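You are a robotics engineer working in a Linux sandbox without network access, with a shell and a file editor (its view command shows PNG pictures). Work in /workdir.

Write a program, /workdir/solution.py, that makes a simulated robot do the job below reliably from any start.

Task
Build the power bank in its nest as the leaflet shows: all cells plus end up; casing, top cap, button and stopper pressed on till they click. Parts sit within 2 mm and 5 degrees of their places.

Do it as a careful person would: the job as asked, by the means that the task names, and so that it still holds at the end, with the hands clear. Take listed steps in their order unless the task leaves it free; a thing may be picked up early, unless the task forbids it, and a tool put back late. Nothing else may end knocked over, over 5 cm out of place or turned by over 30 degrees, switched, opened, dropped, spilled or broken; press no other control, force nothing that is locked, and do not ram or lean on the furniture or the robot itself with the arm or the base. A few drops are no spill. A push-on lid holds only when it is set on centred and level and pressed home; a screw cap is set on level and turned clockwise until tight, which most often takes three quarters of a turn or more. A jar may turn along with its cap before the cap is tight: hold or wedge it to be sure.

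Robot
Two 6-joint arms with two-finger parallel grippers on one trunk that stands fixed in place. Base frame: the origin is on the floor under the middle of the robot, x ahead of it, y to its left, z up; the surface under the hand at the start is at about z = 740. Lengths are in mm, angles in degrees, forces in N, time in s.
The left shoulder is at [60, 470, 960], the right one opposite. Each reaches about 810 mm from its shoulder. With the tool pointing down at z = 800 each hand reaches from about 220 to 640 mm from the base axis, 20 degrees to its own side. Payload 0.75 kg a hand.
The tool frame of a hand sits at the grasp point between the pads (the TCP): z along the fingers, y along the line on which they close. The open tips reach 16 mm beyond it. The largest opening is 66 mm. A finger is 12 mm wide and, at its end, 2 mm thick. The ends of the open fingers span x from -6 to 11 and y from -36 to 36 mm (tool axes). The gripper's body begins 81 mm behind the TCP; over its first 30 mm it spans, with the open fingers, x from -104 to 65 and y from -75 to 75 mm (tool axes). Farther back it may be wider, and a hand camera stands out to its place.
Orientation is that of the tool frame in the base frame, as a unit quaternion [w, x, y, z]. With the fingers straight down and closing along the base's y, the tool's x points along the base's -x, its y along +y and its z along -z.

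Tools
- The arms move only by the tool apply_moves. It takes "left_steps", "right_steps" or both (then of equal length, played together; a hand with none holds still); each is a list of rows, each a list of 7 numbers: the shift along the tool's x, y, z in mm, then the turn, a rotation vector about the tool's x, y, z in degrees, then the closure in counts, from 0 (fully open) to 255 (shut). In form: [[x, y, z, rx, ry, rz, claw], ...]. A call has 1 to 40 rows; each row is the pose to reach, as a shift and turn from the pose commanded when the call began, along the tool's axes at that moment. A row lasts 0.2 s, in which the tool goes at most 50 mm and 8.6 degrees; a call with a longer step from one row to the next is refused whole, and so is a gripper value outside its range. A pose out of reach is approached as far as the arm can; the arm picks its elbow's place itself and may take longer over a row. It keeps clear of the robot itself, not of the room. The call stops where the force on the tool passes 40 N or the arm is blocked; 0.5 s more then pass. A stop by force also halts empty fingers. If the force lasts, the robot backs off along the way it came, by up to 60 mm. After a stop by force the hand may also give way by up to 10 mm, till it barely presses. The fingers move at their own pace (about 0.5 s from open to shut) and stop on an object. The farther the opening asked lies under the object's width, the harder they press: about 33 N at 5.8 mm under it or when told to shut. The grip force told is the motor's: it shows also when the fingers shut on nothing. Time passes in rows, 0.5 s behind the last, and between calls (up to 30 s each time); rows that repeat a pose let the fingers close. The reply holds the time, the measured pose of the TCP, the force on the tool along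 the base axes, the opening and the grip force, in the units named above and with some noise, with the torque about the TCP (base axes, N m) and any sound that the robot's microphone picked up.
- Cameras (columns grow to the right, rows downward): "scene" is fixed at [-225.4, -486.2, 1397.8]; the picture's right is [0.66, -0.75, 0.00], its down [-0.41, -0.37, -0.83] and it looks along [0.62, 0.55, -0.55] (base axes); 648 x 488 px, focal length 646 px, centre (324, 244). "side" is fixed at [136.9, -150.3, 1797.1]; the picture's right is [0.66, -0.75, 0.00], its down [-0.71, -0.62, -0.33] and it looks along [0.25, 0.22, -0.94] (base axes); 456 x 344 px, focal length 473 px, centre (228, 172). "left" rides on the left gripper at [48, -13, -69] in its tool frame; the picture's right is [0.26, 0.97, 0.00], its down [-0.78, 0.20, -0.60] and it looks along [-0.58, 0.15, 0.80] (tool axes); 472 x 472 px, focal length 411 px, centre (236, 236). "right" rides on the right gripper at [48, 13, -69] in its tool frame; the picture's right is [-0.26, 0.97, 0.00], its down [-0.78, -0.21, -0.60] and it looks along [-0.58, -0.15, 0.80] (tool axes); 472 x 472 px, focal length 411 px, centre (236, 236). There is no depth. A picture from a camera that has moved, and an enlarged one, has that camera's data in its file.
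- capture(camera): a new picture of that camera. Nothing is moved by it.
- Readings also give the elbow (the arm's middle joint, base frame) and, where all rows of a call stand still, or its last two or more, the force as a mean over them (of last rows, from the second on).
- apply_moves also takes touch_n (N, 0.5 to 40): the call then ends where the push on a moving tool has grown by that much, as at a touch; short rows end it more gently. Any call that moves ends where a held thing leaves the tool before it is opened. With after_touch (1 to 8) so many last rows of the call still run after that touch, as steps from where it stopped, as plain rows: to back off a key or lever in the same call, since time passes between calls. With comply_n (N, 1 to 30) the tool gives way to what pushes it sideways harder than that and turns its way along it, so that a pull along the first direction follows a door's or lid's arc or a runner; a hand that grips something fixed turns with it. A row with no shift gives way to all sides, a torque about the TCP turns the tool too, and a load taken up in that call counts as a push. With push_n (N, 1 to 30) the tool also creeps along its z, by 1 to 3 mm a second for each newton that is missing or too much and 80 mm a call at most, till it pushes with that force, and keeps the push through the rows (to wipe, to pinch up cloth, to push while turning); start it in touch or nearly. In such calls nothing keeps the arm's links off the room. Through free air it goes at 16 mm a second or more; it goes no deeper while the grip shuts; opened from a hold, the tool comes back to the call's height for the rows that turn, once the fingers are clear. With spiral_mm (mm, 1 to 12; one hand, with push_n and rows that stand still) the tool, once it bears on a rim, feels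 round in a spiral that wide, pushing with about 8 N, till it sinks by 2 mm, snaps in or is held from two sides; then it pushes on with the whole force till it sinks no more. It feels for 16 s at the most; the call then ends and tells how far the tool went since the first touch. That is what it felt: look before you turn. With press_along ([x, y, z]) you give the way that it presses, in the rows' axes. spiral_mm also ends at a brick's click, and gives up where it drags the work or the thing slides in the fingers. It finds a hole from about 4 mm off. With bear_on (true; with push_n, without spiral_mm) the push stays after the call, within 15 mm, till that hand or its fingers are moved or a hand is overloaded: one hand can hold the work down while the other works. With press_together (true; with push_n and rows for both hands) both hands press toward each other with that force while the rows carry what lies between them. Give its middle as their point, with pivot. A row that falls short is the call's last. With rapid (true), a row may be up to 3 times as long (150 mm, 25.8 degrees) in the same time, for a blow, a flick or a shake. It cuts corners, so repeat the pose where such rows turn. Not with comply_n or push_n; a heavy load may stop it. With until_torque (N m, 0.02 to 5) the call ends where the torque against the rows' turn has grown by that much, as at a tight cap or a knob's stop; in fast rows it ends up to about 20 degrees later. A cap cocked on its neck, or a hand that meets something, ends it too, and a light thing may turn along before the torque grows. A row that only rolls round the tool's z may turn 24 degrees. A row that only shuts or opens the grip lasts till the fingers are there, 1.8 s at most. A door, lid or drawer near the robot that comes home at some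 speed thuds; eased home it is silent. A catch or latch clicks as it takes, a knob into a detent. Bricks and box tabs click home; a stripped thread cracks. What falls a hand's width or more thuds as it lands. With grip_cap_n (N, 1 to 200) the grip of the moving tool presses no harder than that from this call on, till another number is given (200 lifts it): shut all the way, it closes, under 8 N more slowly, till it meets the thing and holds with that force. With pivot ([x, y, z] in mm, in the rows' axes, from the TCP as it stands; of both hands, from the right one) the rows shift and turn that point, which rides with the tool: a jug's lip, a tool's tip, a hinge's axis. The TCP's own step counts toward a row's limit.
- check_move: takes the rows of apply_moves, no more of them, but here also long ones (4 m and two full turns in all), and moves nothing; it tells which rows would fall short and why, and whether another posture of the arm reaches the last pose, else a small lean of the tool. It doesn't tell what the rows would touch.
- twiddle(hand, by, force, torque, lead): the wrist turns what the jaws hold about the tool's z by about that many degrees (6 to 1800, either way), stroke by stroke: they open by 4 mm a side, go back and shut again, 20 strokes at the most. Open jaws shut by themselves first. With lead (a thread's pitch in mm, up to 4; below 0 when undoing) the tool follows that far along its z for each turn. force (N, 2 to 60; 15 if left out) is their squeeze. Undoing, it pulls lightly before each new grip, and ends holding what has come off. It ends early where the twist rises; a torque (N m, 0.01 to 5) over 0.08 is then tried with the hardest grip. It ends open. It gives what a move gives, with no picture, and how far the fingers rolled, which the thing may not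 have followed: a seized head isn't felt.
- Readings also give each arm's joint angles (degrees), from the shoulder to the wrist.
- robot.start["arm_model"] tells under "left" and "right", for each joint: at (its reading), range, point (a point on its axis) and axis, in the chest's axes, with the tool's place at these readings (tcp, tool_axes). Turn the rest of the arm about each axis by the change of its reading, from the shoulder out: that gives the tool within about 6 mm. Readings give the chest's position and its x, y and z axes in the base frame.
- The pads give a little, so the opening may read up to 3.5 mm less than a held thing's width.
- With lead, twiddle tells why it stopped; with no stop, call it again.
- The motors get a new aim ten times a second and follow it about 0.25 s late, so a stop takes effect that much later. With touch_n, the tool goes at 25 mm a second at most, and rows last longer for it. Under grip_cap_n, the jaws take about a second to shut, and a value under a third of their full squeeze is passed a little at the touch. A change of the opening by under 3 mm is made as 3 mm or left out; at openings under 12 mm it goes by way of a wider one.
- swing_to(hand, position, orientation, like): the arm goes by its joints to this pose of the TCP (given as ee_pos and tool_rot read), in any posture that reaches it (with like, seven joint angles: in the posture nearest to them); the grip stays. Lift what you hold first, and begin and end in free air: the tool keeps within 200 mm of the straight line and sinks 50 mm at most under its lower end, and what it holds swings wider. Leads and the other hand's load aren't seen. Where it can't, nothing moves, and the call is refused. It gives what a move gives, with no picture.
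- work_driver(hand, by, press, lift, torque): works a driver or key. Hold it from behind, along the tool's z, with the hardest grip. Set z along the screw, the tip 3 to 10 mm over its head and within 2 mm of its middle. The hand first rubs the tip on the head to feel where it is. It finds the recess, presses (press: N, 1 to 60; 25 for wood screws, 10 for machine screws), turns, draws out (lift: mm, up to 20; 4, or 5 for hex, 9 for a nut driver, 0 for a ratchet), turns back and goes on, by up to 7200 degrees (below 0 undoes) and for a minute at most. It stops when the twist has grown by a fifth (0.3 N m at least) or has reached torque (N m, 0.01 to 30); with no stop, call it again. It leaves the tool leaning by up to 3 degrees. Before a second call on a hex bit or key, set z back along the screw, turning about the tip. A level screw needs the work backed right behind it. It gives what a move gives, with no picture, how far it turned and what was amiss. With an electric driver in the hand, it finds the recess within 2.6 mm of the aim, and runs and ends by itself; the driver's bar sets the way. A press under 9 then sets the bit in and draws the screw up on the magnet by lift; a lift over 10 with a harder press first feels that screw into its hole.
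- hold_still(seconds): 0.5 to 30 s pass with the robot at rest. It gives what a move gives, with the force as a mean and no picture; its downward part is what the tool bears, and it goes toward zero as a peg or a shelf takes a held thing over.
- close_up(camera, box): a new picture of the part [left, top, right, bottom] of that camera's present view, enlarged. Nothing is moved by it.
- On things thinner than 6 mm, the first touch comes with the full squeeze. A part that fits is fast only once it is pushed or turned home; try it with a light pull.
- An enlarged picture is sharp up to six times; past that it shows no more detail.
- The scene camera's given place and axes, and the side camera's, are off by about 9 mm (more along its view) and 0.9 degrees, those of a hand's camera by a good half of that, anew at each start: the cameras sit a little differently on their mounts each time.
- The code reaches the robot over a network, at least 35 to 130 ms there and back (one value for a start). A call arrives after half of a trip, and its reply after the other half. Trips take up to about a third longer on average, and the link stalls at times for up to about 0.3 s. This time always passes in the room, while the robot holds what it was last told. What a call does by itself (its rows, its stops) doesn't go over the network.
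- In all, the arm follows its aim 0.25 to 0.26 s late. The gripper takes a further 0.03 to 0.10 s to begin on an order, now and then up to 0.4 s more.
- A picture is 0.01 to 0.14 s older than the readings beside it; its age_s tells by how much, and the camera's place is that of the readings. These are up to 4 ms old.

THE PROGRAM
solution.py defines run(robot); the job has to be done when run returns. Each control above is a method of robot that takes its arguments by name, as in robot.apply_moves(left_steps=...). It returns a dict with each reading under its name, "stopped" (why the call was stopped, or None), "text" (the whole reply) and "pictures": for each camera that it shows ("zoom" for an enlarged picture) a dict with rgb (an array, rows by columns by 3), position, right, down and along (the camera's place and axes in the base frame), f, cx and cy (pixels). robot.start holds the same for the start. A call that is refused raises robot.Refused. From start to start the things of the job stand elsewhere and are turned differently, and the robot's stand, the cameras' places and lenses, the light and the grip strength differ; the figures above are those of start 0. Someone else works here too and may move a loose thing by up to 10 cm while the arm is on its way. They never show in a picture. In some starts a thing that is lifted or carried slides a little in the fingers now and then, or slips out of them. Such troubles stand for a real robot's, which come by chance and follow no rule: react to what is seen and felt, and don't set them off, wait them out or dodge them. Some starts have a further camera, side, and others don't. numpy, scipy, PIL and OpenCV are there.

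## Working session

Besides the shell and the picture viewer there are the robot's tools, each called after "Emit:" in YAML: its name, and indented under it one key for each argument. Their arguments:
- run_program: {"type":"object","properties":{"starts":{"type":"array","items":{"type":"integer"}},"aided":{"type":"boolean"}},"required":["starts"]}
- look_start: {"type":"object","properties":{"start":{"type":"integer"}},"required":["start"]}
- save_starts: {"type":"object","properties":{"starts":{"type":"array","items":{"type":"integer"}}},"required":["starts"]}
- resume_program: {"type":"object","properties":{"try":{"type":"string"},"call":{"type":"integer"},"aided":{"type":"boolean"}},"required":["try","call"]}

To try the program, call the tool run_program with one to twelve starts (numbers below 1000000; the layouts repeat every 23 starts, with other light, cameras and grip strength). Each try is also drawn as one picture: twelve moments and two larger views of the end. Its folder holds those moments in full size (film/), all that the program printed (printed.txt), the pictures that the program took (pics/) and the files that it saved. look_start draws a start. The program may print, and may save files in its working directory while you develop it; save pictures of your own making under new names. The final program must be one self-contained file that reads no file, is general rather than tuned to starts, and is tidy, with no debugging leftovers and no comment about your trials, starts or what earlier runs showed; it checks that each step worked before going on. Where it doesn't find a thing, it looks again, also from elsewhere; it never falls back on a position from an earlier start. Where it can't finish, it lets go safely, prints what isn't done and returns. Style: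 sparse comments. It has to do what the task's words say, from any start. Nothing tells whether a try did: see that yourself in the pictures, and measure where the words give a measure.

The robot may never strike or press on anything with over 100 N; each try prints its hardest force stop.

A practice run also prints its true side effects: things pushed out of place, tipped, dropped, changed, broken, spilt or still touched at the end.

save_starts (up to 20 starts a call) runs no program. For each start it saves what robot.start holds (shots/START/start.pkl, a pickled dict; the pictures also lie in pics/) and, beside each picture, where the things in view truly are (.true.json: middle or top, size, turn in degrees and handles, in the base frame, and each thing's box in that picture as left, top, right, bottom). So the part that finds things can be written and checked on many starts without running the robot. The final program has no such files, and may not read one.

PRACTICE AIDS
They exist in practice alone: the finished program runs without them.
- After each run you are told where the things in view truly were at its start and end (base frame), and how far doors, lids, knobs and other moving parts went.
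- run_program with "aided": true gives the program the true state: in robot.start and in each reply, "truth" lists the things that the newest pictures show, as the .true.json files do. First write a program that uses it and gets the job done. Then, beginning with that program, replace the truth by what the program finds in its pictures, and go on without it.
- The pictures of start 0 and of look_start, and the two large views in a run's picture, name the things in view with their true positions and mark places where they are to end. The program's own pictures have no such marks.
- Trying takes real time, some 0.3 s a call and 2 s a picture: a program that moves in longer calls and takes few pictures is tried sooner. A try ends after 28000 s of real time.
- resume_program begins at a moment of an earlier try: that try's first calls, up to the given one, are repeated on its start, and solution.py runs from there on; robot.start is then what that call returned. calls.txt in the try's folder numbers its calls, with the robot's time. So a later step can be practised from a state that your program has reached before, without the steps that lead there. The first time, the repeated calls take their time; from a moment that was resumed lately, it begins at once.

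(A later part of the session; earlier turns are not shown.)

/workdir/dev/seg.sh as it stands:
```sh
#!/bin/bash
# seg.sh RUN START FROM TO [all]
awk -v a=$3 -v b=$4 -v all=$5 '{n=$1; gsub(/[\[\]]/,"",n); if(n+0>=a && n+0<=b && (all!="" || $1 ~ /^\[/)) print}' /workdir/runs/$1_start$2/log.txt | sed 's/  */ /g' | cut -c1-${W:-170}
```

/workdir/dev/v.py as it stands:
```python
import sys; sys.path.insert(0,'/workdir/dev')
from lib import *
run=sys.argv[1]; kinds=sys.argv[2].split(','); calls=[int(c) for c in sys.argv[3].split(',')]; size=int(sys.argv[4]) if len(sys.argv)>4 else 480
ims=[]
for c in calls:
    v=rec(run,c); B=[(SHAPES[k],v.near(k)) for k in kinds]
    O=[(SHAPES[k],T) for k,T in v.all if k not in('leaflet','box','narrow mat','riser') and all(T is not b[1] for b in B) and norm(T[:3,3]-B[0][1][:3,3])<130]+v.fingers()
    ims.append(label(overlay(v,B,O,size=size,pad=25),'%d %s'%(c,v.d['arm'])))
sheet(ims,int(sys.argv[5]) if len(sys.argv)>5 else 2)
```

View /workdir/tmp/m1.png

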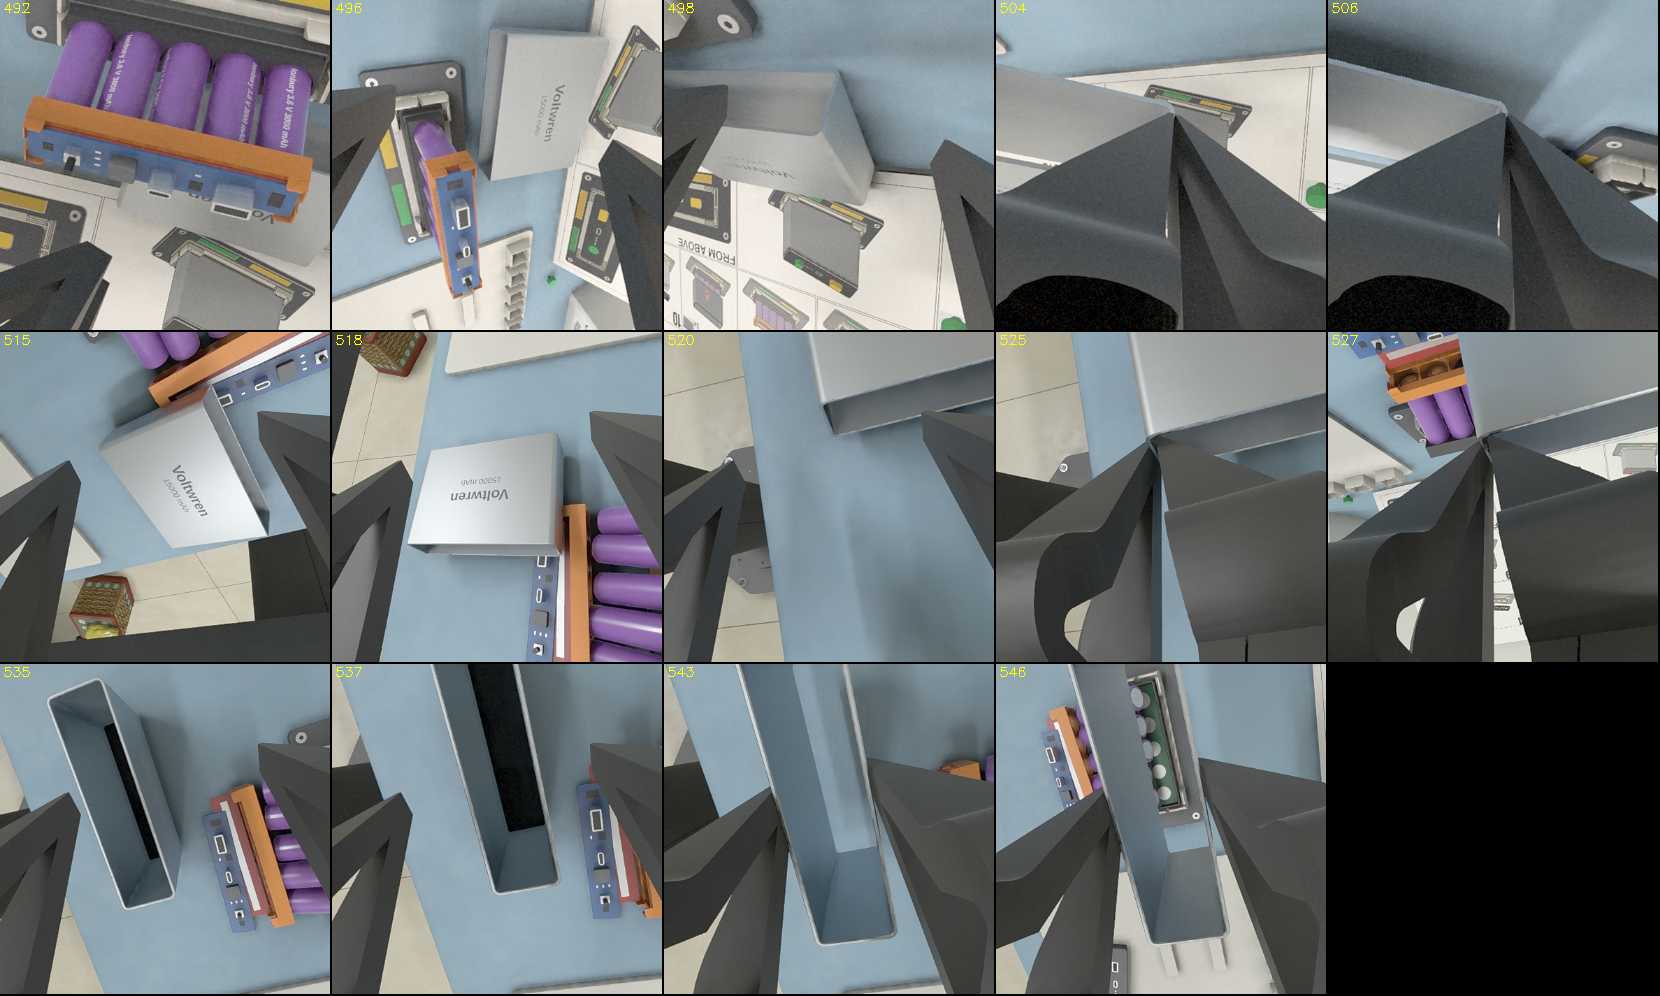

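```bash
cd /workdir; grep -nE "stopper|TROUBLE|ABANDON" runs/034_start30/log.txt | sed 's/  */ /g' | cut -c1-200 | head -50; echo; grep -E "PICK|TROUBLE|ABANDON|STOCK" runs/034_start8/log.txt | sed 's/  */ /g' | cut -c1-200 | head -50
```

```text
23:[44] STOCK 15 red plate [456 -94 754] 0; green plate [336 365 753] 1; top cap [ 515 -276 744] 1; orange holder [374 244 751] 4; black holder [320 77 746] 0; bottom cap [304 216 746] 2; stopper [511
27:[49] EXAMINED stopper [511.9 36.1 744.9] yaw 99.7 tilt 0.0 TRUE [514, 35, 746] yaw -82 tilt 0
44:[65] TROUBLE Lost('the bottom cap is not where it was') in ['pick', 'lose']
52:[84] STOCK 15 green plate [336 365 754] 0; red plate [456 -94 754] 0; cell [ 309 -136 779] 0; board [400 -94 758] 0; black holder [320 77 746] 0; cell [ 600 -123 774] 1; cell [456 252 772] 0; top c
415:[364] TROUBLE Trouble('the arm was stopped: stopped in row 5 (right hand): the held thing left the tool; the commanded pose is now the measured one') in ['rise', 'line', 'follow', 'send']
417:[365] TROUBLE Lost('the cell has slipped out') in ['deliver']
429:[389] STOCK 8 red plate [456 -94 754] 0; button [334 19 746] 0; stopper [512 36 745] 0; orange holder [374 244 751] 4; top cap [ 515 -276 744] 1; board [400 -94 758] 0; casing [522 165 756] 90; ce
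630:[543] TROUBLE Trouble('no way for the arm') in ['deliver', 'put_down', 'travel', 'course']
677:[584] TROUBLE Trouble('the arm was stopped: stopped in row 7 (left hand): the held thing left the tool; the commanded pose is now the measured one') in ['approach', 'travel', 'follow', 'send']
679:[585] TROUBLE Lost('the casing has slipped out') in ['deliver']
690:[608] STOCK 4 button [334 19 746] 0; top cap [ 515 -276 744] 1; stopper [512 36 745] 0; casing [257 254 754] 91
697:[613] TROUBLE Lost('the casing is not where it was') in ['pick', 'lose']
708:[636] STOCK 3 button [334 19 746] 0; stopper [512 36 745] 0; top cap [ 515 -276 744] 1
709:[636] TROUBLE Lost('no casing is in sight') in ['choose']
720:[659] STOCK 4 top cap [ 515 -276 744] 1; button [334 19 746] 0; stopper [512 36 745] 0; casing [242 237 756] 97
992:[875] PICK stopper left cost 6.3 last at [-0. -0.3 6.6] z [-0. -0.13 -0.99] 36.1 31.1
996:[879] locate stopper s0.85 n104 moved [-1. -0.4 -0.1 0.9 -1.3 -1.9] [510.8 35.6 744.8] yaw 97.8 tilt 1.6 TRUE [514, 35, 746] yaw -82 tilt 0
1009:[892] locate stopper s0.15 n156 moved [-2.3 0.2 -0.3 0.1 -0.1 -0. ] [509.1 34.6 770.1] yaw 87.0 tilt 6.0 TRUE [511, 36, 776] yaw -75 tilt 15
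1010:[892] TROUBLE Trouble('the stopper is not seen in the hand') in ['deliver', 'sight_load']
1011:[893] locate stopper s0.14 n157 moved [-2.3 0.2 -0.3 0.1 -0.1 -0. ] [509.1 34.6 770.1] yaw 87.0 tilt 6.0 TRUE [511, 36, 776] yaw -75 tilt 15
1012:[893] TROUBLE Trouble('the stopper is not seen in the hand') in ['deliver', 'sight_load']
1013:[894] locate stopper s0.16 n157 moved [-2.3 0.2 -0.3 0.1 -0.1 -0. ] [509.1 34.6 770.2] yaw 87.0 tilt 6.0 TRUE [511, 36, 776] yaw -75 tilt 15
1014:[894] TROUBLE Trouble('the stopper is not seen in the hand') in ['deliver', 'sight_load']
1015:[895] locate stopper s0.16 n157 moved [-2.3 0.2 -0.3 0.1 -0.1 -0.1] [509.1 34.6 770.2] yaw 87.0 tilt 6.0 TRUE [511, 36, 776] yaw -75 tilt 15
1016:[895] TROUBLE Trouble('the stopper is not seen in the hand') in ['deliver', 'sight_load']

[43] STOCK 15 red plate [ 512 -224 754] 1; top cap [ 383 -282 751] 1; green plate [383 220 755] 1; orange holder [395 -36 748] 2; button [ 295 -188 746] 3; cell [ 728 -272 774] 0; cell [ 329 -330 779]
[56] PICK cell right cost 5.7 ASIDE [ 308. -392. 740.] at [-3. 0. 56.2] z [-0.87 0. -0.5 ] 32.0 32.0
[75] PICK stopper right cost 13.6 ASIDE [ 377. -187. 751.] at [-0. -0.7 7.6] z [0. 0.61 0.79] 41.1 31.1
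[87] ABANDON
[107] STOCK 14 red plate [ 512 -224 754] 0; green plate [383 220 754] 0; button [ 295 -188 746] 0; cell [ 329 -330 779] 0; board [ 457 -227 758] 0; orange holder [395 -36 748] 2; cell [ 576 -220 778] 
[107] PICK bottom cap left cost 3.8 last at [0. 0. 7.9] z [-0.57 0. -0.82] 39.0 39.0
[137] PICK green plate left cost 3.8 last at [0. 0. 1.] z [-0.64 0. -0.77] 35.7 35.7
[183] PICK black holder left cost 4.7 last at [12. 0. 8.6] z [-0.42 0. -0.91] 35.7 35.7
[224] PICK cell right cost 2.6 last at [-1.8 0. 45. ] z [-0.5 0. -0.87] 32.0 32.0
[255] PICK cell right cost 2.6 last at [-1.5 0. 44.8] z [-0.42 0. -0.91] 32.0 32.0
[259] PICK cell right cost 2.6 last at [-1.5 0. 44.8] z [-0.42 0. -0.91] 32.0 32.0
[294] PICK cell right cost 2.6 last at [-1.2 0. 44.7] z [-0.34 0. -0.94] 32.0 32.0
[331] PICK cell right cost 7.8 ASIDE [ 436. -412. 749.] at [ 2.5 0. 40.5] z [0.71 0. 0.71] 32.0 32.0
[335] PICK cell right cost 7.3 ASIDE [ 436. -412. 749.] at [ 2.5 0. 50.5] z [0.71 0. 0.71] 32.0 32.0
[356] PICK cell right cost 3.6 last at [ 3. 0. 46.2] z [ 0.87 0. -0.5 ] 32.0 32.0
[384] TROUBLE Lost('the cell is not where it was') in ['choose', 'lose']
[408] STOCK 8 red plate [ 512 -224 754] 0; button [ 295 -188 746] 0; board [ 457 -227 758] 0; top cap [ 383 -282 751] 1; orange holder [395 -36 748] 2; casing [632 295 758] 90; stopper [571 -41 746] 6
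[413] PICK stopper right cost 12.9 ASIDE [ 382. -198. 751.] at [-0. -0.3 8.7] z [-0. -0.92 0.38] 31.1 31.1
[429] TROUBLE Lost('the stopper is not where it was') in ['pick', 'grasp', 'lose']
[453] STOCK 8 red plate [ 512 -224 754] 0; button [ 295 -188 746] 0; board [ 457 -227 758] 0; orange holder [395 -36 748] 2; top cap [ 383 -282 751] 1; casing [632 295 758] 90; cell [ 729 -272 773] 0;
[458] PICK stopper right cost 14.0 ASIDE [ 382. -198. 751.] at [0. 0.2 8.4] z [ 0. 0.79 -0.61] 31.1 31.1
[462] TROUBLE Lost('the cell is not where it was') in ['choose', 'lose']
[486] STOCK 8 red plate [ 512 -224 754] 0; button [ 295 -188 746] 0; board [ 457 -227 758] 0; top cap [ 383 -282 751] 1; orange holder [395 -36 748] 2; stopper [574 -33 739] 54; casing [632 295 758] 9
[488] TROUBLE Lost('the cell is not where it was') in ['choose', 'lose']
[511] STOCK 8 red plate [ 512 -224 754] 0; button [ 295 -188 746] 0; board [ 457 -227 758] 0; orange holder [395 -36 748] 2; top cap [ 383 -282 751] 1; casing [632 295 758] 90; cell [ 744 -278 756] 87
[513] TROUBLE Lost('the cell is not where it was') in ['choose', 'lose']
[536] STOCK 8 red plate [ 512 -224 754] 0; board [ 457 -227 758] 0; button [ 295 -188 746] 0; top cap [ 383 -282 751] 1; orange holder [395 -36 748] 2; casing [632 295 758] 90; stopper [574 -33 739] 5
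[536] TROUBLE Lost('the cell is not where it was') in ['choose', 'lose']
[559] STOCK 8 red plate [ 512 -224 754] 0; button [ 295 -188 746] 0; board [ 457 -227 758] 0; orange holder [395 -36 748] 2; top cap [ 383 -282 751] 1; stopper [574 -33 739] 54; casing [632 295 758] 9
[563] TROUBLE Lost('the cell is not where it was') in ['choose', 'lose']
[586] STOCK 8 red plate [ 512 -224 754] 0; top cap [ 383 -282 751] 1; board [ 457 -227 758] 0; button [ 295 -188 746] 0; orange holder [395 -36 748] 2; stopper [574 -33 739] 54; casing [632 295 758] 9
[588] TROUBLE Lost('the cell is not where it was') in ['choose', 'lose']
[611] STOCK 8 red plate [ 512 -224 754] 0; button [ 295 -188 746] 0; board [ 457 -227 758] 0; orange holder [395 -36 748] 2; top cap [ 383 -282 751] 1; casing [632 295 758] 90; cell [ 729 -272 773] 25
[613] TROUBLE Lost('the cell is not where it was') in ['choose', 'lose']
[636] STOCK 8 red plate [ 512 -224 754] 0; button [ 295 -188 746] 0; board [ 457 -227 758] 0; top cap [ 383 -282 751] 1; orange holder [395 -36 748] 2; casing [632 295 758] 90; stopper [574 -33 739] 5
[636] PICK cell right cost 8.4 last at [-2.2 0. 55.3] z [-0.64 0. -0.77] 32.0 32.0
[639] TROUBLE Lost('the cell is not where it was') in ['choose', 'lose']
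[662] STOCK 7 red plate [ 512 -224 754] 0; button [ 295 -188 746] 0; board [ 457 -227 758] 0; top cap [ 383 -282 751] 1; orange holder [395 -36 748] 2; stopper [574 -33 739] 54; casing [632 295 758] 9
[662] TROUBLE Lost('no cell is in sight') in ['choose']
[685] STOCK 8 red plate [ 512 -224 754] 0; top cap [ 383 -282 751] 1; board [ 457 -227 758] 0; button [ 295 -188 746] 0; orange holder [395 -36 748] 2; stopper [574 -33 739] 54; casing [632 295 758] 9
[687] TROUBLE Lost('the cell is not where it was') in ['choose', 'lose']
```

```bash
cd /workdir; cat src/d_vision.py; cat src/c_parts.py
```

```text
# ---------------------------------------------------------------- fitting shapes to pictures

class View:
    """A picture with its camera's pose T (axes: right, down, along)."""

    def __init__(self, picture):
        self.rgb = np.asarray(picture['rgb'])[..., :3]
        self.f, self.centre = picture['f'], np.array([picture['cx'], picture['cy']], float)
        axes = np.c_[picture['right'], picture['down'], picture['along']]
        self.T = pose(picture['position'], Rotation.from_matrix(axes).as_matrix())
        self.size = np.array(self.rgb.shape[1::-1])

    @property
    @functools.lru_cache(6)
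    def soft(self):
        return cv2.GaussianBlur(self.rgb.astype(np.float32), (0, 0), 0.7)

    def pixels(self, Xc):
        return self.centre + self.f * Xc[..., :2] / np.maximum(Xc[..., 2:], 1e-3)

    def project(self, X):
        return self.pixels(apply(inv(self.T), X))

    def rays(self, u):
        d = (np.asarray(u, float) - self.centre) / self.f
        return np.concatenate([d, np.ones(d.shape[:-1] + (1,))], -1)

    def on_plane(self, u, z):
        d = self.rays(u) @ self.T[:3, :3].T
        return self.T[:3, 3] + d * ((z - self.T[2, 3]) / np.minimum(d[..., 2], -1e-3))[..., None]

    def inside(self, u, margin=0):
        return np.all((u >= margin) & (u <= self.size - margin), -1)

    def sample(self, u):
        u = (u - 0.5).astype(np.float32)
        return cv2.remap(self.soft, u[..., 0], u[..., 1], cv2.INTER_LINEAR, borderMode=cv2.BORDER_REPLICATE)


def cast(view, bodies, u):
    """For each pixel the depth, body number and colour of the first (mesh, pose) hit."""
    depth, owner, colour = np.full(len(u), np.inf), np.full(len(u), -1), np.zeros((len(u), 3))
    rays, x, y = view.rays(u), u[:, 0].astype(np.float32), u[:, 1].astype(np.float32)
    for number, (mesh, T) in enumerate(bodies):
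        M = inv(view.T) @ T
        corners = apply(M, list(itertools.product(*zip(mesh.lo, mesh.hi))))
        if corners[:, 2].max() < 5:
            continue
        near = np.arange(len(u))
        if corners[:, 2].min() > 5:
            box = view.pixels(corners)
            near = np.flatnonzero(np.all((u >= box.min(0)) & (u <= box.max(0)), 1))
            if not len(near):
                continue
        tri, normal = apply(M, mesh.tri), mesh.normal @ M[:3, :3].T
        offset = np.sum(normal * tri[:, 0], 1)
        front = np.flatnonzero((offset < 0) & (tri[:, :, 2].max(1) > 5))
        tri = tri[front]
        px = view.pixels(tri).astype(np.float32)
        lo, hi = px.min(1), px.max(1)
        cut = tri[:, :, 2].min(1) < 5
        lo[cut], hi[cut] = -1e6, 1e6
        xs, ys = x[near, None], y[near, None]
        p, t = np.nonzero((xs >= lo[:, 0]) & (xs <= hi[:, 0]) & (ys >= lo[:, 1]) & (ys <= hi[:, 1]))
        p = near[p]
        walls = np.cross(tri, np.roll(tri, -1, 1))
        hit = np.all(np.einsum('nkj,nj->nk', walls[t], rays[p]) <= 0, 1)
        p, t = p[hit], front[t[hit]]
        z = offset[t] / np.minimum(np.sum(normal[t] * rays[p], 1), -1e-9)
        order = np.argsort(-z)
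        order = order[z[order] < depth[p[order]]]
        p, t = p[order], t[order]
        depth[p], owner[p] = z[order], number
        colour[p] = TONES[mesh.paint[t]] * (0.55 + 0.45 * np.clip(mesh.normal[t] @ T[2, :3], -0.3, 1))[:, None]
    return depth, owner, colour


def tone(colour):
    return np.log(np.asarray(colour) + 10.0)


def visible_edges(view, bodies, others, count):
    """About count points on the edges of the bodies that should show.

    Gives the points, their pixels, the normals there, the steps in tone across them and their bodies' numbers.
    """
    pieces = []
    for mesh, T in bodies:
        eye = apply(inv(T), view.T[:3, 3])
        facing = (np.sum(mesh.normal * (eye - mesh.tri[:, 0]), 1) > 0)[mesh.beside]
        pieces.append(apply(T, mesh.ends[np.where(mesh.sharp, facing.any(1), facing.sum(1) == 1)]))
    ends, body = np.concatenate(pieces), np.repeat(np.arange(len(bodies)), [len(piece) for piece in pieces])
    cam = apply(inv(view.T), ends)
    length = norm(np.diff(view.pixels(cam), axis=1)[:, 0])
    length = np.where(cam[:, :, 2].min(1) > 10, np.minimum(length, 1000), 0)
    total = np.cumsum(length)
    pitch = np.clip(total[-1] / count / 2, 2.5, 14)
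    s = np.arange(pitch / 2, total[-1], pitch)
    index = np.searchsorted(total, s)
    t = ((total[index] - s) / length[index])[:, None]
    a, b = cam[index, 0], cam[index, 1]
    Xc = a + t * (b - a)
    u = view.pixels(Xc)
    along = unit(view.pixels(b) - view.pixels(a))
    seen = view.inside(u, 4)
    Xc, u, n = Xc[seen], u[seen], along[seen, ::-1] * (1, -1)
    hits = cast(view, bodies + others, np.r_[u - 1.2 * n, u + 1.2 * n])
    depth, owner, colour = (h.reshape(2, len(u), *h.shape[1:]) for h in hits)
    slack = 1.0 + 6 * Xc[:, 2] / view.f
    own = (owner >= 0) & (owner < len(bodies)) & (np.abs(depth - Xc[:, 2]) < slack)
    keep = own.any(0) & (depth > Xc[:, 2] - slack).all(0)
    # What lies beyond an outline may be the table or something white.
    steps = np.stack([np.diff(tone(np.where(owner[..., None] < 0, PAINT[ground], colour)), axis=0)[0]
                      for ground in ('table', 'white')], 1)
    keep &= norm(steps).max(1) > 0.22
    return apply(view.T, Xc[keep]), u[keep], n[keep], steps[keep], body[index][seen][keep]


def hue(step):
    return step - step.mean(-1, keepdims=True)


def likeness(change, steps, noise, least=0.0):
    size, expected = norm(change)[..., None], norm(steps)[:, None]
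    cos = (change @ np.swapaxes(unit(steps), 1, 2)) / (size + 1e-6)
    strength = np.clip(size / np.clip(0.6 * expected, 3 * noise, 10 * noise), 0, 1) * (size > noise) * (expected > least)
    return (np.clip((cos - 0.45) / 0.4, 0, 1) * strength).max(-1)


def edge_candidates(view, u, n, steps, reach, most=4):
    """Offsets along n at which the picture shows a step like the expected one, and how well it does."""
    t = np.arange(-reach - 2, reach + 3)
    line = u[:, None] + t[None, :, None] * n[:, None]
    side = (n[:, ::-1] * (1.5, -1.5))[:, None]
    c = (view.sample(line) + view.sample(line + side) + view.sample(line - side)) / 3
    slope = norm(c[:, 2:] - c[:, :-2])
    left, mid, right = slope[:, :-2], slope[:, 1:-1], slope[:, 2:]
    logs = tone(c)
    change = logs[:, 4:] - logs[:, :-4]
    score = np.maximum(likeness(change, steps, 0.07), likeness(hue(change), hue(steps), 0.05, 0.17))
    score *= (mid >= left) & (mid > right) & (mid > 2.0) & view.inside(line[:, 2:-2], 2)
    offset = t[2:-2] + 0.5 * (left - right) / np.minimum(left - 2 * mid + right, -1e-6)
    best = np.argsort(-score * (1 - 0.3 * (t[2:-2] / reach) ** 2), 1)[:, :most]
    score = np.take_along_axis(score, best, 1)
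    return np.where(score > 0, np.take_along_axis(offset, best, 1), 0), score


def edge_jacobian(view, X, n, origin):
    Xc = apply(inv(view.T), X)
    g = np.c_[n, -np.sum(n * Xc[:, :2], 1) / Xc[:, 2]] * (view.f / Xc[:, 2:]) @ view.T[:3, :3].T
    return np.c_[g, np.cross(X - origin, g) * np.pi / 180]


def match_edges(J, offset, score, d, prior, past, sigmas, weight):
    """Improves the nudges d till edges meet their candidates; also tells how well each does, and the information gained."""
    for sigma in sigmas:
        r = offset - (d @ J.T)[..., None]
        w = score * np.exp(-0.5 * (r / sigma) ** 2)
        found = w.max(-1)
        w *= weight * min(1, 1 / sigma) / (w.sum(-1, keepdims=True) + 0.25)
        H = J.T @ (w.sum(-1)[..., None] * J)
        d = d + np.linalg.solve(H + prior, ((w * r).sum(-1) @ J - (past + d) @ prior)[..., None])[..., 0]
    return d, found, H


SCATTER = np.random.default_rng(0).normal(size=(800, 6))


class Fit:
    """The pose T at which a rigid group of (mesh, pose in the group) best matches the views.

    cov is the covariance of the guess; others are (mesh, pose) that may hide the group.
    score is the share of expected edge points found, info what the pictures alone tell about T.
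    """

    def __init__(self, views, group, guess, cov, others=(), count=300, rounds=4):
        self.T, self.score, self.points, self.info = guess, 0.0, 0, np.zeros((6, 6))
        prior, search = np.linalg.inv(cov), cov
        for _ in range(rounds):
            bodies = [(mesh, self.T @ local) for mesh, local in group]
            rows = []
            for view in views:
                X, u, n, steps, _ = visible_edges(view, bodies, [*others, *view.fingers()], count)
                if len(X):
                    J = edge_jacobian(view, X, n, self.T[:3, 3])
                    sigma = np.percentile(np.sqrt(np.sum(J @ search * J, 1)), 90)
                    reach = int(np.clip(2.5 * sigma + 2, 4, 45))
                    rows.append((J, *edge_candidates(view, u, n, steps, reach), np.full(len(J), reach)))
            if sum(len(r[0]) for r in rows) < 12:
                self.score, self.points = 0.0, 0
                return
            J, offset, score, reach = (np.concatenate(x) for x in zip(*rows))
            step = self.settle(J, offset, score, reach.max(), search, prior, gap(self.T, guess))
            self.T = nudged(self.T, step)
            motion = np.abs(J @ step).max()
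            if motion < 1.0:
                break
            search = np.linalg.inv(prior + J.T @ J / len(J) / min(0.4 * motion + 0.7, 6) ** 2)

    def settle(self, J, offset, score, reach, search, prior, past):
        # Edges of a rare direction, such as a long part's ends, get as much say as all the others.
        leverage = np.sum(J @ np.linalg.inv(J.T @ J + np.linalg.inv(search) * len(J) / 4) * J, 1)
        say = leverage / leverage.sum() / 2 + 0.5 / len(J)
        d = np.zeros((1, 6))
        width = max(reach / 6, 1.2)
        if reach > 5:
            some = np.unique(np.searchsorted(np.cumsum(say), (np.arange(160) + 0.5) / 160))
            t = np.arange(-reach - 1, reach + 2)
            root = np.linalg.cholesky(search).T
            for sigma, scale, kept in ((width, 1.2, 20), (max(width / 2, 1.0), 0.4, 8)):
                table = (score[some, None] * np.exp(-0.5 * ((t[:, None] - offset[some, None]) / sigma) ** 2)).max(-1)
                table[:, [0, -1]] = 0
                tries = np.r_[d, np.resize(d, SCATTER.shape) + SCATTER @ root * scale]
                at = np.clip(np.rint(tries @ J[some].T).astype(int) + reach + 1, 0, len(t) - 1)
                d = tries[np.argsort(-table[np.arange(len(table)), at].sum(1))[:kept]]
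            d = np.r_[d, np.zeros((1, 6))]
        sigmas = np.r_[np.geomspace(max(0.7 * width, 1.3), 0.7, 4 if reach <= 5 else 7), 0.6, 0.6]
        d, found, H = match_edges(J, offset, score, d, prior, past, sigmas, 0.5)
        best = np.argmax(found @ say * min(len(J), 80) - 0.5 * np.sum((past + d) @ prior * (past + d), 1))
        self.score, self.points, self.info = found[best] @ say, len(J), H[best]
        return d[best]


# ---------------------------------------------------------------- the parts
# Each part's origin is the middle of its underside, with x along its length.

CORNERS = list(itertools.product((-1, 1), repeat=2))
PITCH = 20.45


def nest_shape():
    faces = block(155.5, 63.5, -10, -4, 'base', radius=5) + block(117.4, 38.8, -4, 0, 'white')
    for sx, sy in CORNERS:
        faces += loft([circle(7.1, z, sx * 71, sy * 25, 16) for z in (-4, -3.3)], 'silver')
        faces += block(17.1, 3, 0, 8.7, 'white', sx * 50.15, sy * 17.9) + block(3, 15.4, 0, 8.7, 'white', sx * 57.2, sy * 8.7)
    for sx, paint in ((1, 'green'), (-1, 'yellow')):
        faces += patch(outline(44.3, 8.3, -3.9, 0, sx * 30, -25.9), paint)
    return faces


def bottom_shape():
    return loft([outline(*loop) for loop in (
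        (109, 27.6, 0, 3), (110, 28.6, 0.5, 3.5), (110, 28.6, 4, 3.5), (106.8, 25, 4, 1.5), (106.8, 25, 11, 1.5),
        (104.4, 22.6, 11, 0.1), (104.4, 22.6, 4, 0.1))], 'black')


def green_shape():
    faces = block(103.45, 21.66, 0, 1.6, 'pcb')
    for k in range(-2, 3):
        faces += loft([circle(12.9, z, k * PITCH) for z in (1.6, 2.4)], 'silver')
    return faces


def bored(length, width, height, bore, paint):
    faces = loft([outline(length, width, z) for z in (0, height)], paint, ends=False)
    for k in range(-2, 3):
        x = k * PITCH
        x0, x1 = -length / 2 if k == -2 else x - PITCH / 2, length / 2 if k == 2 else x + PITCH / 2
        faces += loft([square_round(x0, x1, width, height, x), circle(bore, height, x), circle(bore, 0, x),
                       square_round(x0, x1, width, 0, x)], paint, ends=False)
    return faces


def cell_shape():
    body = loft([circle(d, z, n=32) for d, z in ((15, 0), (18, 1.5), (18, 62.9), (15, 64.4))], 'purple')
    return (body + patch(circle(14, -0.05)[::-1], 'silver') + patch(circle(14.95, 64.45), 'white')
            + loft([circle(7.9, z) for z in (64.4, 65)], 'silver'))


def orange_shape():
    faces = bored(103.2, 21.7, 8.85, 19.6, 'orange')
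    faces += loft([outline(*loop) for loop in ((103.2, 21.7, 8.85), (103.2, 21.7, 10.25), (96.9, 11.6, 10.25),
                                               (96.9, 11.6, 8.85), (103.2, 21.7, 8.85))], 'orange', ends=False)
    for sx, sy in CORNERS:
        faces += block(7.5, 1.1, 10.25, 15, 'orange', sx * 47.85, sy * 10.3)
        faces += block(1.1, 7.2, 10.25, 15, 'orange', sx * 51.05, sy * 7.25)
    return faces


def board_shape():
    return (block(99.6, 18.3, 0, 1.3, 'blue') + block(13.8, 6.35, 1.3, 10.7, 'silver', -28)
            + patch(outline(12, 4.55, 10.75, 0, -28), 'hole') + block(9, 3.8, 1.3, 10.6, 'silver', -2, radius=1.85)
            + block(10, 10, 1.3, 6.2, 'ink', 13, radius=2) + block(6, 6, 1.3, 5, 'silver', 32)
            + loft([circle(3.5, z, 32, n=12) for z in (5, 11)], 'hole'))


def casing_shape():
    loops = [outline(110, 28.4, z, 2, steps=2) for z in (0, 82)] + [outline(107.85, 26.25, z, 0.9, steps=2) for z in (82, 0)]
    return loft(loops + loops[:1], 'grey', ends=False)


def top_shape():
    faces = loft([outline(*loop) for loop in ((106.9, 24.9, 0, 1.5), (106.9, 24.9, 5.2, 1.5), (110.5, 29, 5.2, 3.5),
                                              (110.5, 29, 9.5, 3.5), (109.5, 28, 10, 3))], 'black')
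    for x, length, width, radius in ((-28, 14.7, 7.4, 1), (32, 8.75, 8.75, 1), (-2, 10.8, 5.1, 2.5)):
        faces += loft([outline(length, width, 10.05, radius, x),
                       outline(length - 2.8, width - 2.8, 10.05, max(radius - 1.4, 0.05), x)], 'silver', ends=False)
    for x in (9, 13, 17, 21):
        faces += patch(circle(2, 10.05, x, n=8), 'silver')
    return faces


def button_shape():
    return loft([circle(d, z) for d, z in ((3.2, 0), (5.75, 1.3), (5.75, 4.85), (11.8, 4.85), (12.8, 5.35), (12.8, 11.5),
                                           (11.8, 12))], 'green')


def stopper_shape():
    return (loft([outline(9.2, 1.7, 0), outline(11.8, 4.3, 1.3), outline(11.8, 4.3, 5.2)], 'yellow')
            + loft([outline(*loop) for loop in ((16.1, 9.1, 5.2, 2.5), (17.1, 10.1, 5.7, 3), (17.1, 10.1, 11.5, 3),
                                                (16.1, 9.1, 12, 2.5))], 'yellow'))


def cell_mat_shape():
    faces = block(205, 290, 0, 6, 'white', radius=6)
    for k in range(-2, 3):
        faces += loft([outline(size, size, z, 0, 40 * k, 122) for size, z in ((26, 6), (26, 20), (21, 20), (21, 6))], 'white')
    return faces + block(20, 13, 6, 11, 'white', -35, -114) + block(13, 13, 6, 11, 'white', 35, -114)


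def leaflet_shape():
    return loft([outline(440, 193, 0, 0, 0, 86.5), outline(440, 10, 265, 0, 0, 130)], 'white')


# Cuts through a finger in the tool frame: z, the span in x, and its inner and outer face from the pad.
FINGER_SECTIONS = np.array([(-57, -17, 24, 6, 25), (-50, -25, 32, 5.6, 25), (-40, -24, 32, 4.8, 24.5),
                            (-33, -19.5, 24, 4.2, 23), (-27, -16.4, 18, 3.7, 21), (16, -1.5, 8.6, 0, 1.2)])


def finger_shape(side):
    return loft([outline(x1 - x0, outer - inner, z, 0, (x0 + x1) / 2, side * (outer + inner) / 2)
                 for z, x0, x1, inner, outer in FINGER_SECTIONS], 'finger')


SHAPES = {name: Mesh(faces) for name, faces in {
    'nest': nest_shape(), 'bottom cap': bottom_shape(), 'green plate': green_shape(),
    'black holder': bored(103.4, 21.7, 12, 20, 'black'), 'cell': cell_shape(), 'orange holder': orange_shape(),
    'red plate': block(99.6, 18.3, 0, 1.6, 'red') + patch(outline(90, 5.3, 1.7), 'silver'), 'board': board_shape(),
    'casing': casing_shape(), 'top cap': top_shape(), 'stopper': stopper_shape(), 'button': button_shape(),
    'cell mat': cell_mat_shape(), 'narrow mat': block(150, 290, 0, 6, 'white', radius=6), 'leaflet': leaflet_shape(),
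    'box': block(154, 110, 0, 95, 'white', 0, 45), 'riser': block(84, 8, -7, -0.5, 'white'),
}.items()}
FINGERS = {side: Mesh(finger_shape(side)) for side in (-1, 1)}

UPRIGHT, OVER, ON_SIDE = np.eye(3), about(0, 180), about(0, 90)
HALF_TURN = about(2, 180)


class Kind:
    """A kind of part: its colour, the ways it can lie (with how likely each is), and what turns leave it the same."""

    def __init__(self, colour, rests=(), twins=(HALF_TURN,), count=1, is_round=False):
        self.colour, self.rests, self.count, self.is_round = colour, [(UPRIGHT, 1.0), *rests], count, is_round
        self.twins = [UPRIGHT, *twins]


KINDS = {
    'bottom cap': Kind('black'), 'green plate': Kind('green'), 'black holder': Kind('black'),
    'cell': Kind('purple', [(ON_SIDE, 1.0), (about(0, 45), 0.9)], (), 5, True),
    'orange holder': Kind('orange'), 'red plate': Kind('red'), 'board': Kind('blue', twins=()),
    'casing': Kind('grey', [(ON_SIDE, 1.0)], (HALF_TURN, OVER, OVER @ HALF_TURN)), 'top cap': Kind('black', twins=()),
    'stopper': Kind('yellow', [(OVER, 1.0), (ON_SIDE, 0.95), (about(0, 62), 0.95)]),
    'button': Kind('green', [(OVER, 1.0), (ON_SIDE, 0.95), (about(0, 55), 0.95)], (), 1, True),
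}
THIN, SMALL = ('green plate', 'red plate'), ('button', 'stopper')
PLATES = (*THIN, 'board')
```

```bash
cd /workdir; dev/seg.sh 034 30 875 895 all | head -24; dev/seg.sh 034 8 43 108 all | head -70
```

```text
 875 t1287 l n5 [425.0, 94.9, 897.7] F [-0.2, 1.0, -3.1] w 27.3 0.1 
[875] BUILT button 14 sim 1287 real 1805 cpu 141 mem 392
[875] PICK stopper left cost 6.3 last at [-0. -0.3 6.6] z [-0. -0.13 -0.99] 36.1 31.1
 876 t1292 r n20 [251.4, -424.2, 991.8] F [4.5, 1.1, 0.7] w 65.8 0.0 
 877 t1294 l n10 [501.7, 85.8, 826.1] F [-1.7, 2.0, 2.3] w 66.0 0.1 
 878 t1295 l n0 [501.4, 86.0, 826.1] F [-3.6, 3.1, -0.6] w 66.0 0.0 
[879] locate stopper s0.85 n104 moved [-1. -0.4 -0.1 0.9 -1.3 -1.9] [510.8 35.6 744.8] yaw 97.8 tilt 1.6 TRUE [514, 35, 746] yaw -82 tilt 0
 880 t1297 l n6 [504.7, 38.9, 787.1] F [-8.1, 8.1, 0.2] w 66.0 0.1 
 882 t1298 l n1 [504.9, 38.8, 787.9] F [2.9, -3.1, 0.0] w 36.0 0.1 
 883 t1300 l n6 [509.8, 36.4, 765.0] F [-7.1, 6.7, 0.5] w 36.0 0.0 
 884 t1301 l n1 [509.3, 37.2, 761.3] F [2.4, -2.4, 1.5] w 36.0 0.1 
 885 t1302 l n1 [508.7, 36.7, 761.3] F [0.7, 0.4, 0.1] w 36.0 0.1 
 886 t1302 l n1 [508.4, 36.9, 761.4] F [-3.5, 4.2, -0.1] w 36.0 0.0 
 887 t1303 l n1 [508.2, 37.2, 760.4] F [5.0, -5.2, -1.4] w 36.0 0.0 
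 888 t1304 l n1 [509.7, 34.8, 764.1] F [-2.0, 0.0, -2.4] w 36.0 0.0 
 889 t1305 l n1 [508.5, 35.9, 763.2] F [6.0, -6.3, -0.9] w 36.0 0.1 
 890 t1306 l n1 [508.0, 36.7, 763.4] F [-2.8, 2.9, 0.6] w 17.9 32.8 {'grip_cap_n': 200}
[890] GRIPPED 17.9 32.8 want 17.1
 891 t1308 l n5 [508.9, 35.5, 789.4] F [1.2, -0.4, -3.6] w 17.9 32.6 
[892] locate stopper s0.15 n156 moved [-2.3 0.2 -0.3 0.1 -0.1 -0. ] [509.1 34.6 770.1] yaw 87.0 tilt 6.0 TRUE [511, 36, 776] yaw -75 tilt 15
[892] TROUBLE Trouble('the stopper is not seen in the hand') in ['deliver', 'sight_load']
[893] locate stopper s0.14 n157 moved [-2.3 0.2 -0.3 0.1 -0.1 -0. ] [509.1 34.6 770.1] yaw 87.0 tilt 6.0 TRUE [511, 36, 776] yaw -75 tilt 15
[893] TROUBLE Trouble('the stopper is not seen in the hand') in ['deliver', 'sight_load']
[894] locate stopper s0.16 n157 moved [-2.3 0.2 -0.3 0.1 -0.1 -0. ] [509.1 34.6 770.2] yaw 87.0 tilt 6.0 TRUE [511, 36, 776] yaw -75 tilt 15
[43] STOCK 15 red plate [ 512 -224 754] 1; top cap [ 383 -282 751] 1; green plate [383 220 755] 1; orange holder [395 -36 748] 2; button [ 295 -188 746] 3; cell [ 728 -27
 44 t93 r n13 [319.6, -147.6, 791.9] F [-5.2, -4.5, 2.2] w 65.9 0.0 EXTRA head pan, tilt: [-5.4, 54.1]
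 46 t99 r n25 [314.2, -222.6, 807.3] F [0.4, -0.4, 3.1] w 65.9 0.0 EXTRA head pan, tilt: [-5.4, 54.1]
[47] EXAMINED button [ 294.8 -187.7 745.7] yaw 1.4 tilt 0.0 TRUE [296, -188, 746] yaw -174 tilt 0
 48 t106 r n25 [546.3, -48.1, 811.1] F [-1.1, -1.9, 1.3] w 65.9 0.0 EXTRA head pan, tilt: [-5.4, 54.1]
 50 t112 r n26 [573.7, -145.2, 843.7] F [0.6, 0.7, 1.2] w 65.9 0.1 EXTRA head pan, tilt: [-5.4, 54.1]
[51] EXAMINED stopper [579.5 -42.7 745.7] yaw 73.3 tilt 180.0 TRUE [582, -43, 746] yaw 73 tilt 180
 52 t118 l n13 [599.5, 294.8, 830.0] F [-6.6, 1.9, 2.1] w 65.9 0.0 EXTRA head pan, tilt: [-5.4, 54.1]
[53] EXAMINED casing [632.1 294.6 758.2] yaw 166.4 tilt 90.1 TRUE [634, 295, 758] yaw -14 tilt 89
 54 t125 r n28 [251.8, -429.4, 990.0] F [4.3, 1.5, 1.2] w 65.9 0.0 EXTRA head pan, tilt: [-5.4, 54.1]
 55 t128 l n16 [490.0, -45.2, 810.4] F [1.3, -2.0, 2.2] w 65.9 0.0 EXTRA head pan, tilt: [-5.4, 54.1]
[56] poles True 1.3
[56] EXAMINED cell [554.9 -81.3 749.1] yaw -89.7 tilt 90.1 TRUE [557, -81, 749] yaw -90 tilt 90
[56] PICK cell right cost 5.7 ASIDE [ 308. -392. 740.] at [-3. 0. 56.2] z [-0.87 0. -0.5 ] 32.0 32.0
 57 t146 l n17 [254.8, 432.5, 991.6] F [5.0, -1.0, 1.1] w 65.9 0.1 EXTRA head pan, tilt: [-5.4, 54.1]
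 58 t150 r n15 [486.5, -104.3, 847.2] F [-4.1, -4.3, 1.9] w 65.9 0.0 EXTRA head pan, tilt: [-5.4, 54.1]
 59 t150 r n0 [486.7, -103.7, 847.4] F [0.9, 1.7, -0.5] w 65.9 0.0 EXTRA head pan, tilt: [-5.4, 54.1]
[60] locate cell s0.48 n154 moved [-0.7 -0.1 0.2 0. -0.8 -0.2] [554.2 -81.3 748.9] yaw -179.8 tilt 90.9 TRUE [557, -81, 749] yaw -90 tilt 90
[60] poles False 0.5
 61 t152 r n7 [513.8, -82.0, 782.6] F [-4.6, -3.8, 1.9] w 65.9 0.1 EXTRA head pan, tilt: [-5.4, 54.1]
 63 t154 r n1 [514.0, -81.9, 782.8] F [-0.1, 2.0, -0.3] w 32.0 0.1 EXTRA head pan, tilt: [-5.4, 54.1]
 64 t155 r n5 [526.2, -82.5, 761.9] F [-4.3, -4.6, 2.7] w 32.0 0.1 EXTRA head pan, tilt: [-5.4, 54.1]
 65 t156 r n1 [526.3, -82.1, 761.5] F [2.5, 2.2, -1.9] w 32.0 0.2 EXTRA head pan, tilt: [-5.4, 54.1]
 66 t157 r n1 [526.6, -82.3, 761.8] F [-0.4, -0.6, 0.0] w 17.0 32.9 {'grip_cap_n': 200} EXTRA head pan, tilt: [-5.4, 54.1]
[66] GRIPPED 17.0 32.9 want 18
 67 t159 r n5 [526.1, -82.8, 788.1] F [4.9, 5.5, -4.7] w 17.0 32.4 EXTRA head pan, tilt: [-5.4, 54.1]
[68] locate cell s0.62 n219 moved [ 5.6 -0.6 -3.6 0. 1. 0.3] [559.6 -84.1 772.1] yaw -52.9 tilt 89.8 TRUE [557, -83, 776] yaw -90 tilt 90
[68] PUT cell
 69 t167 r n27 [323.9, -392.9, 830.7] F [-2.8, -0.1, 1.5] w 17.0 33.2 EXTRA head pan, tilt: [-5.4, 54.1]
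[70] locate cell s0.62 n261 moved [ 2.5 0.4 0.8 0.2 -1.8 0. ] [ 309.4 -393.9 798.3] yaw -0.0 tilt 1.7 TRUE [312, -393, 802] yaw -121 tilt 180
 71 t168 r n4 [323.0, -390.2, 808.1] F [-4.0, -0.9, 1.2] w 17.0 32.7 EXTRA head pan, tilt: [-5.4, 54.1]
 72 t170 r n4 [323.3, -391.2, 802.5] F [-3.6, -0.5, 1.7] w 17.0 32.6 EXTRA head pan, tilt: [-5.4, 54.1]
 73 t171 r n1 [323.5, -391.2, 802.5] F [-3.5, -0.5, -0.2] w 17.0 33.3 EXTRA head pan, tilt: [-5.4, 54.1]
 74 t172 r n1 [323.7, -391.4, 802.5] F [-1.8, -0.6, 0.1] w 31.8 0.0 EXTRA head pan, tilt: [-5.4, 54.1]
 75 t173 r n6 [358.3, -392.1, 822.5] F [-5.2, 0.3, 1.3] w 31.8 0.1 EXTRA head pan, tilt: [-5.4, 54.1]
[75] PICK stopper right cost 13.6 ASIDE [ 377. -187. 751.] at [-0. -0.7 7.6] z [0. 0.61 0.79] 41.1 31.1
 76 t183 r n38 [532.4, -5.1, 814.5] F [1.3, 0.4, 1.7] w 65.9 0.0 EXTRA head pan, tilt: [-5.4, 54.1]
 77 t184 r n0 [532.9, -5.0, 814.4] F [3.7, 5.8, -0.6] w 65.9 0.1 EXTRA head pan, tilt: [-5.4, 54.1]
[78] locate stopper s0.66 n128 moved [ 0.3 -0.6 -0.3 -0.3 -0.9 -0.1] [579.9 -43.4 745.4] yaw 73.2 tilt 179.0 TRUE [582, -43, 746] yaw 73 tilt 180
 79 t186 r n6 [551.9, -44.5, 771.9] F [1.0, 1.9, 1.7] w 65.9 0.1 EXTRA head pan, tilt: [-5.4, 54.1]
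 81 t187 r n1 [552.5, -44.2, 772.9] F [-3.6, -4.0, -0.4] w 41.0 0.1 EXTRA head pan, tilt: [-5.4, 54.1]
 82 t189 r n5 [566.6, -43.8, 755.7] F [-6.3, -7.6, 2.6] w 41.0 0.0 EXTRA head pan, tilt: [-5.4, 54.1]
 83 t190 r n1 [568.4, -43.7, 755.5] F [0.3, -2.0, 1.0] w 41.0 0.0 EXTRA head pan, tilt: [-5.4, 54.1]
 84 t190 r n1 [567.4, -42.9, 754.9] F [-3.8, -4.5, 0.3] w 41.0 0.0 EXTRA head pan, tilt: [-5.4, 54.1]
 85 t192 r n1 [568.1, -42.7, 756.4] F [-3.6, -4.4, 0.2] w 15.0 33.0 {'grip_cap_n': 200} EXTRA head pan, tilt: [-5.4, 54.1]
[85] GRIPPED 15.0 33.0 want 17.1
 86 t193 r n5 [568.3, -42.2, 781.1] F [6.7, 7.9, -4.3] w 15.0 33.3 EXTRA head pan, tilt: [-5.4, 54.1]
[87] locate stopper s0.49 n139 moved [ 2.8 0. -4. 3.3 -5.3 -4.1] [584.3 -41.6 767.8] yaw 89.1 tilt 172.1 TRUE [585, -42, 772] yaw 89 tilt 177
[87] ABANDON
 88 t196 r n1 [568.3, -42.7, 781.6] F [-1.7, -1.7, 0.3] w 35.0 0.1 EXTRA head pan, tilt: [-5.4, 54.1]
 89 t198 l n5 [278.0, 472.4, 989.5] F [-4.1, 0.4, -1.2] w 65.9 0.0 EXTRA head pan, tilt: [-5.4, 54.1]
 90 t205 r n34 [447.4, -139.2, 989.6] F [6.5, 5.9, 0.5] w 65.9 0.0 EXTRA head pan, tilt: [-5.4, 54.1]
 93 t207 l n7 [454.7, 471.9, 993.9] F [-6.3, 1.0, -2.0] w 65.9 0.0 EXTRA head pan, tilt: [-5.4, 54.1]
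 96 t209 l n7 [466.8, 310.4, 991.3] F [-6.3, 3.5, -2.7] w 65.9 0.2 EXTRA head pan, tilt: [-5.4, 54.1]
 99 t212 l n8 [446.4, 137.2, 989.6] F [-6.9, 7.0, -3.3] w 65.9 0.0 EXTRA head pan, tilt: [-5.4, 54.1]
 102 t214 l n7 [276.3, 86.9, 987.5] F [4.8, -6.8, 1.4] w 65.9 0.0 EXTRA head pan, tilt: [-5.4, 54.1]
 105 t216 l n7 [279.1, 280.9, 990.0] F [4.6, -4.8, 1.8] w 65.9 0.0 EXTRA head pan, tilt: [-5.4, 54.1]
[107] STOCK 14 red plate [ 512 -224 754] 0; green plate [383 220 754] 0; button [ 295 -188 746] 0; cell [ 329 -330 779] 0; board [ 457 -227 758] 0; orange holder [395 -36
[107] PICK bottom cap left cost 3.8 last at [0. 0. 7.9] z [-0.57 0. -0.82] 39.0 39.0
 108 t230 l n16 [486.8, 206.0, 845.9] F [-6.4, 3.0, 1.8] w 65.9 0.1 EXTRA head pan, tilt: [-5.4, 54.1]
```

```bash
cd /workdir; cat dev/v2.py; OMP_NUM_THREADS=1 timeout 100 python3 dev/v.py 034_start30 "stopper" 879,881,892 500 3; ls runs/034_start30/shots | tail -8
```

```text
import sys; sys.path.insert(0,'/workdir/dev')
from lib import *
# overlay of everything near the nest
run=sys.argv[1]; calls=[int(c) for c in sys.argv[2].split(',')]; size=int(sys.argv[3]); ims=[]
for c in calls:
    v=rec(run,c); N=v.near('nest'); 
    B=[(SHAPES[k],T) for k,T in v.all if k in (*KINDS,'nest') and norm((T[:3,3]-N[:3,3])[:2])<62]
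    ims.append(label(overlay(v,B,v.fingers(),size=size,pad=25),'%d %s'%(c,v.d['arm'])))
sheet(ims,int(sys.argv[4]) if len(sys.argv)>4 else 2)
0866.pkl
0867.pkl
0879.pkl
0881.pkl
0892.pkl
0893.pkl
0894.pkl
0895.pkl
```

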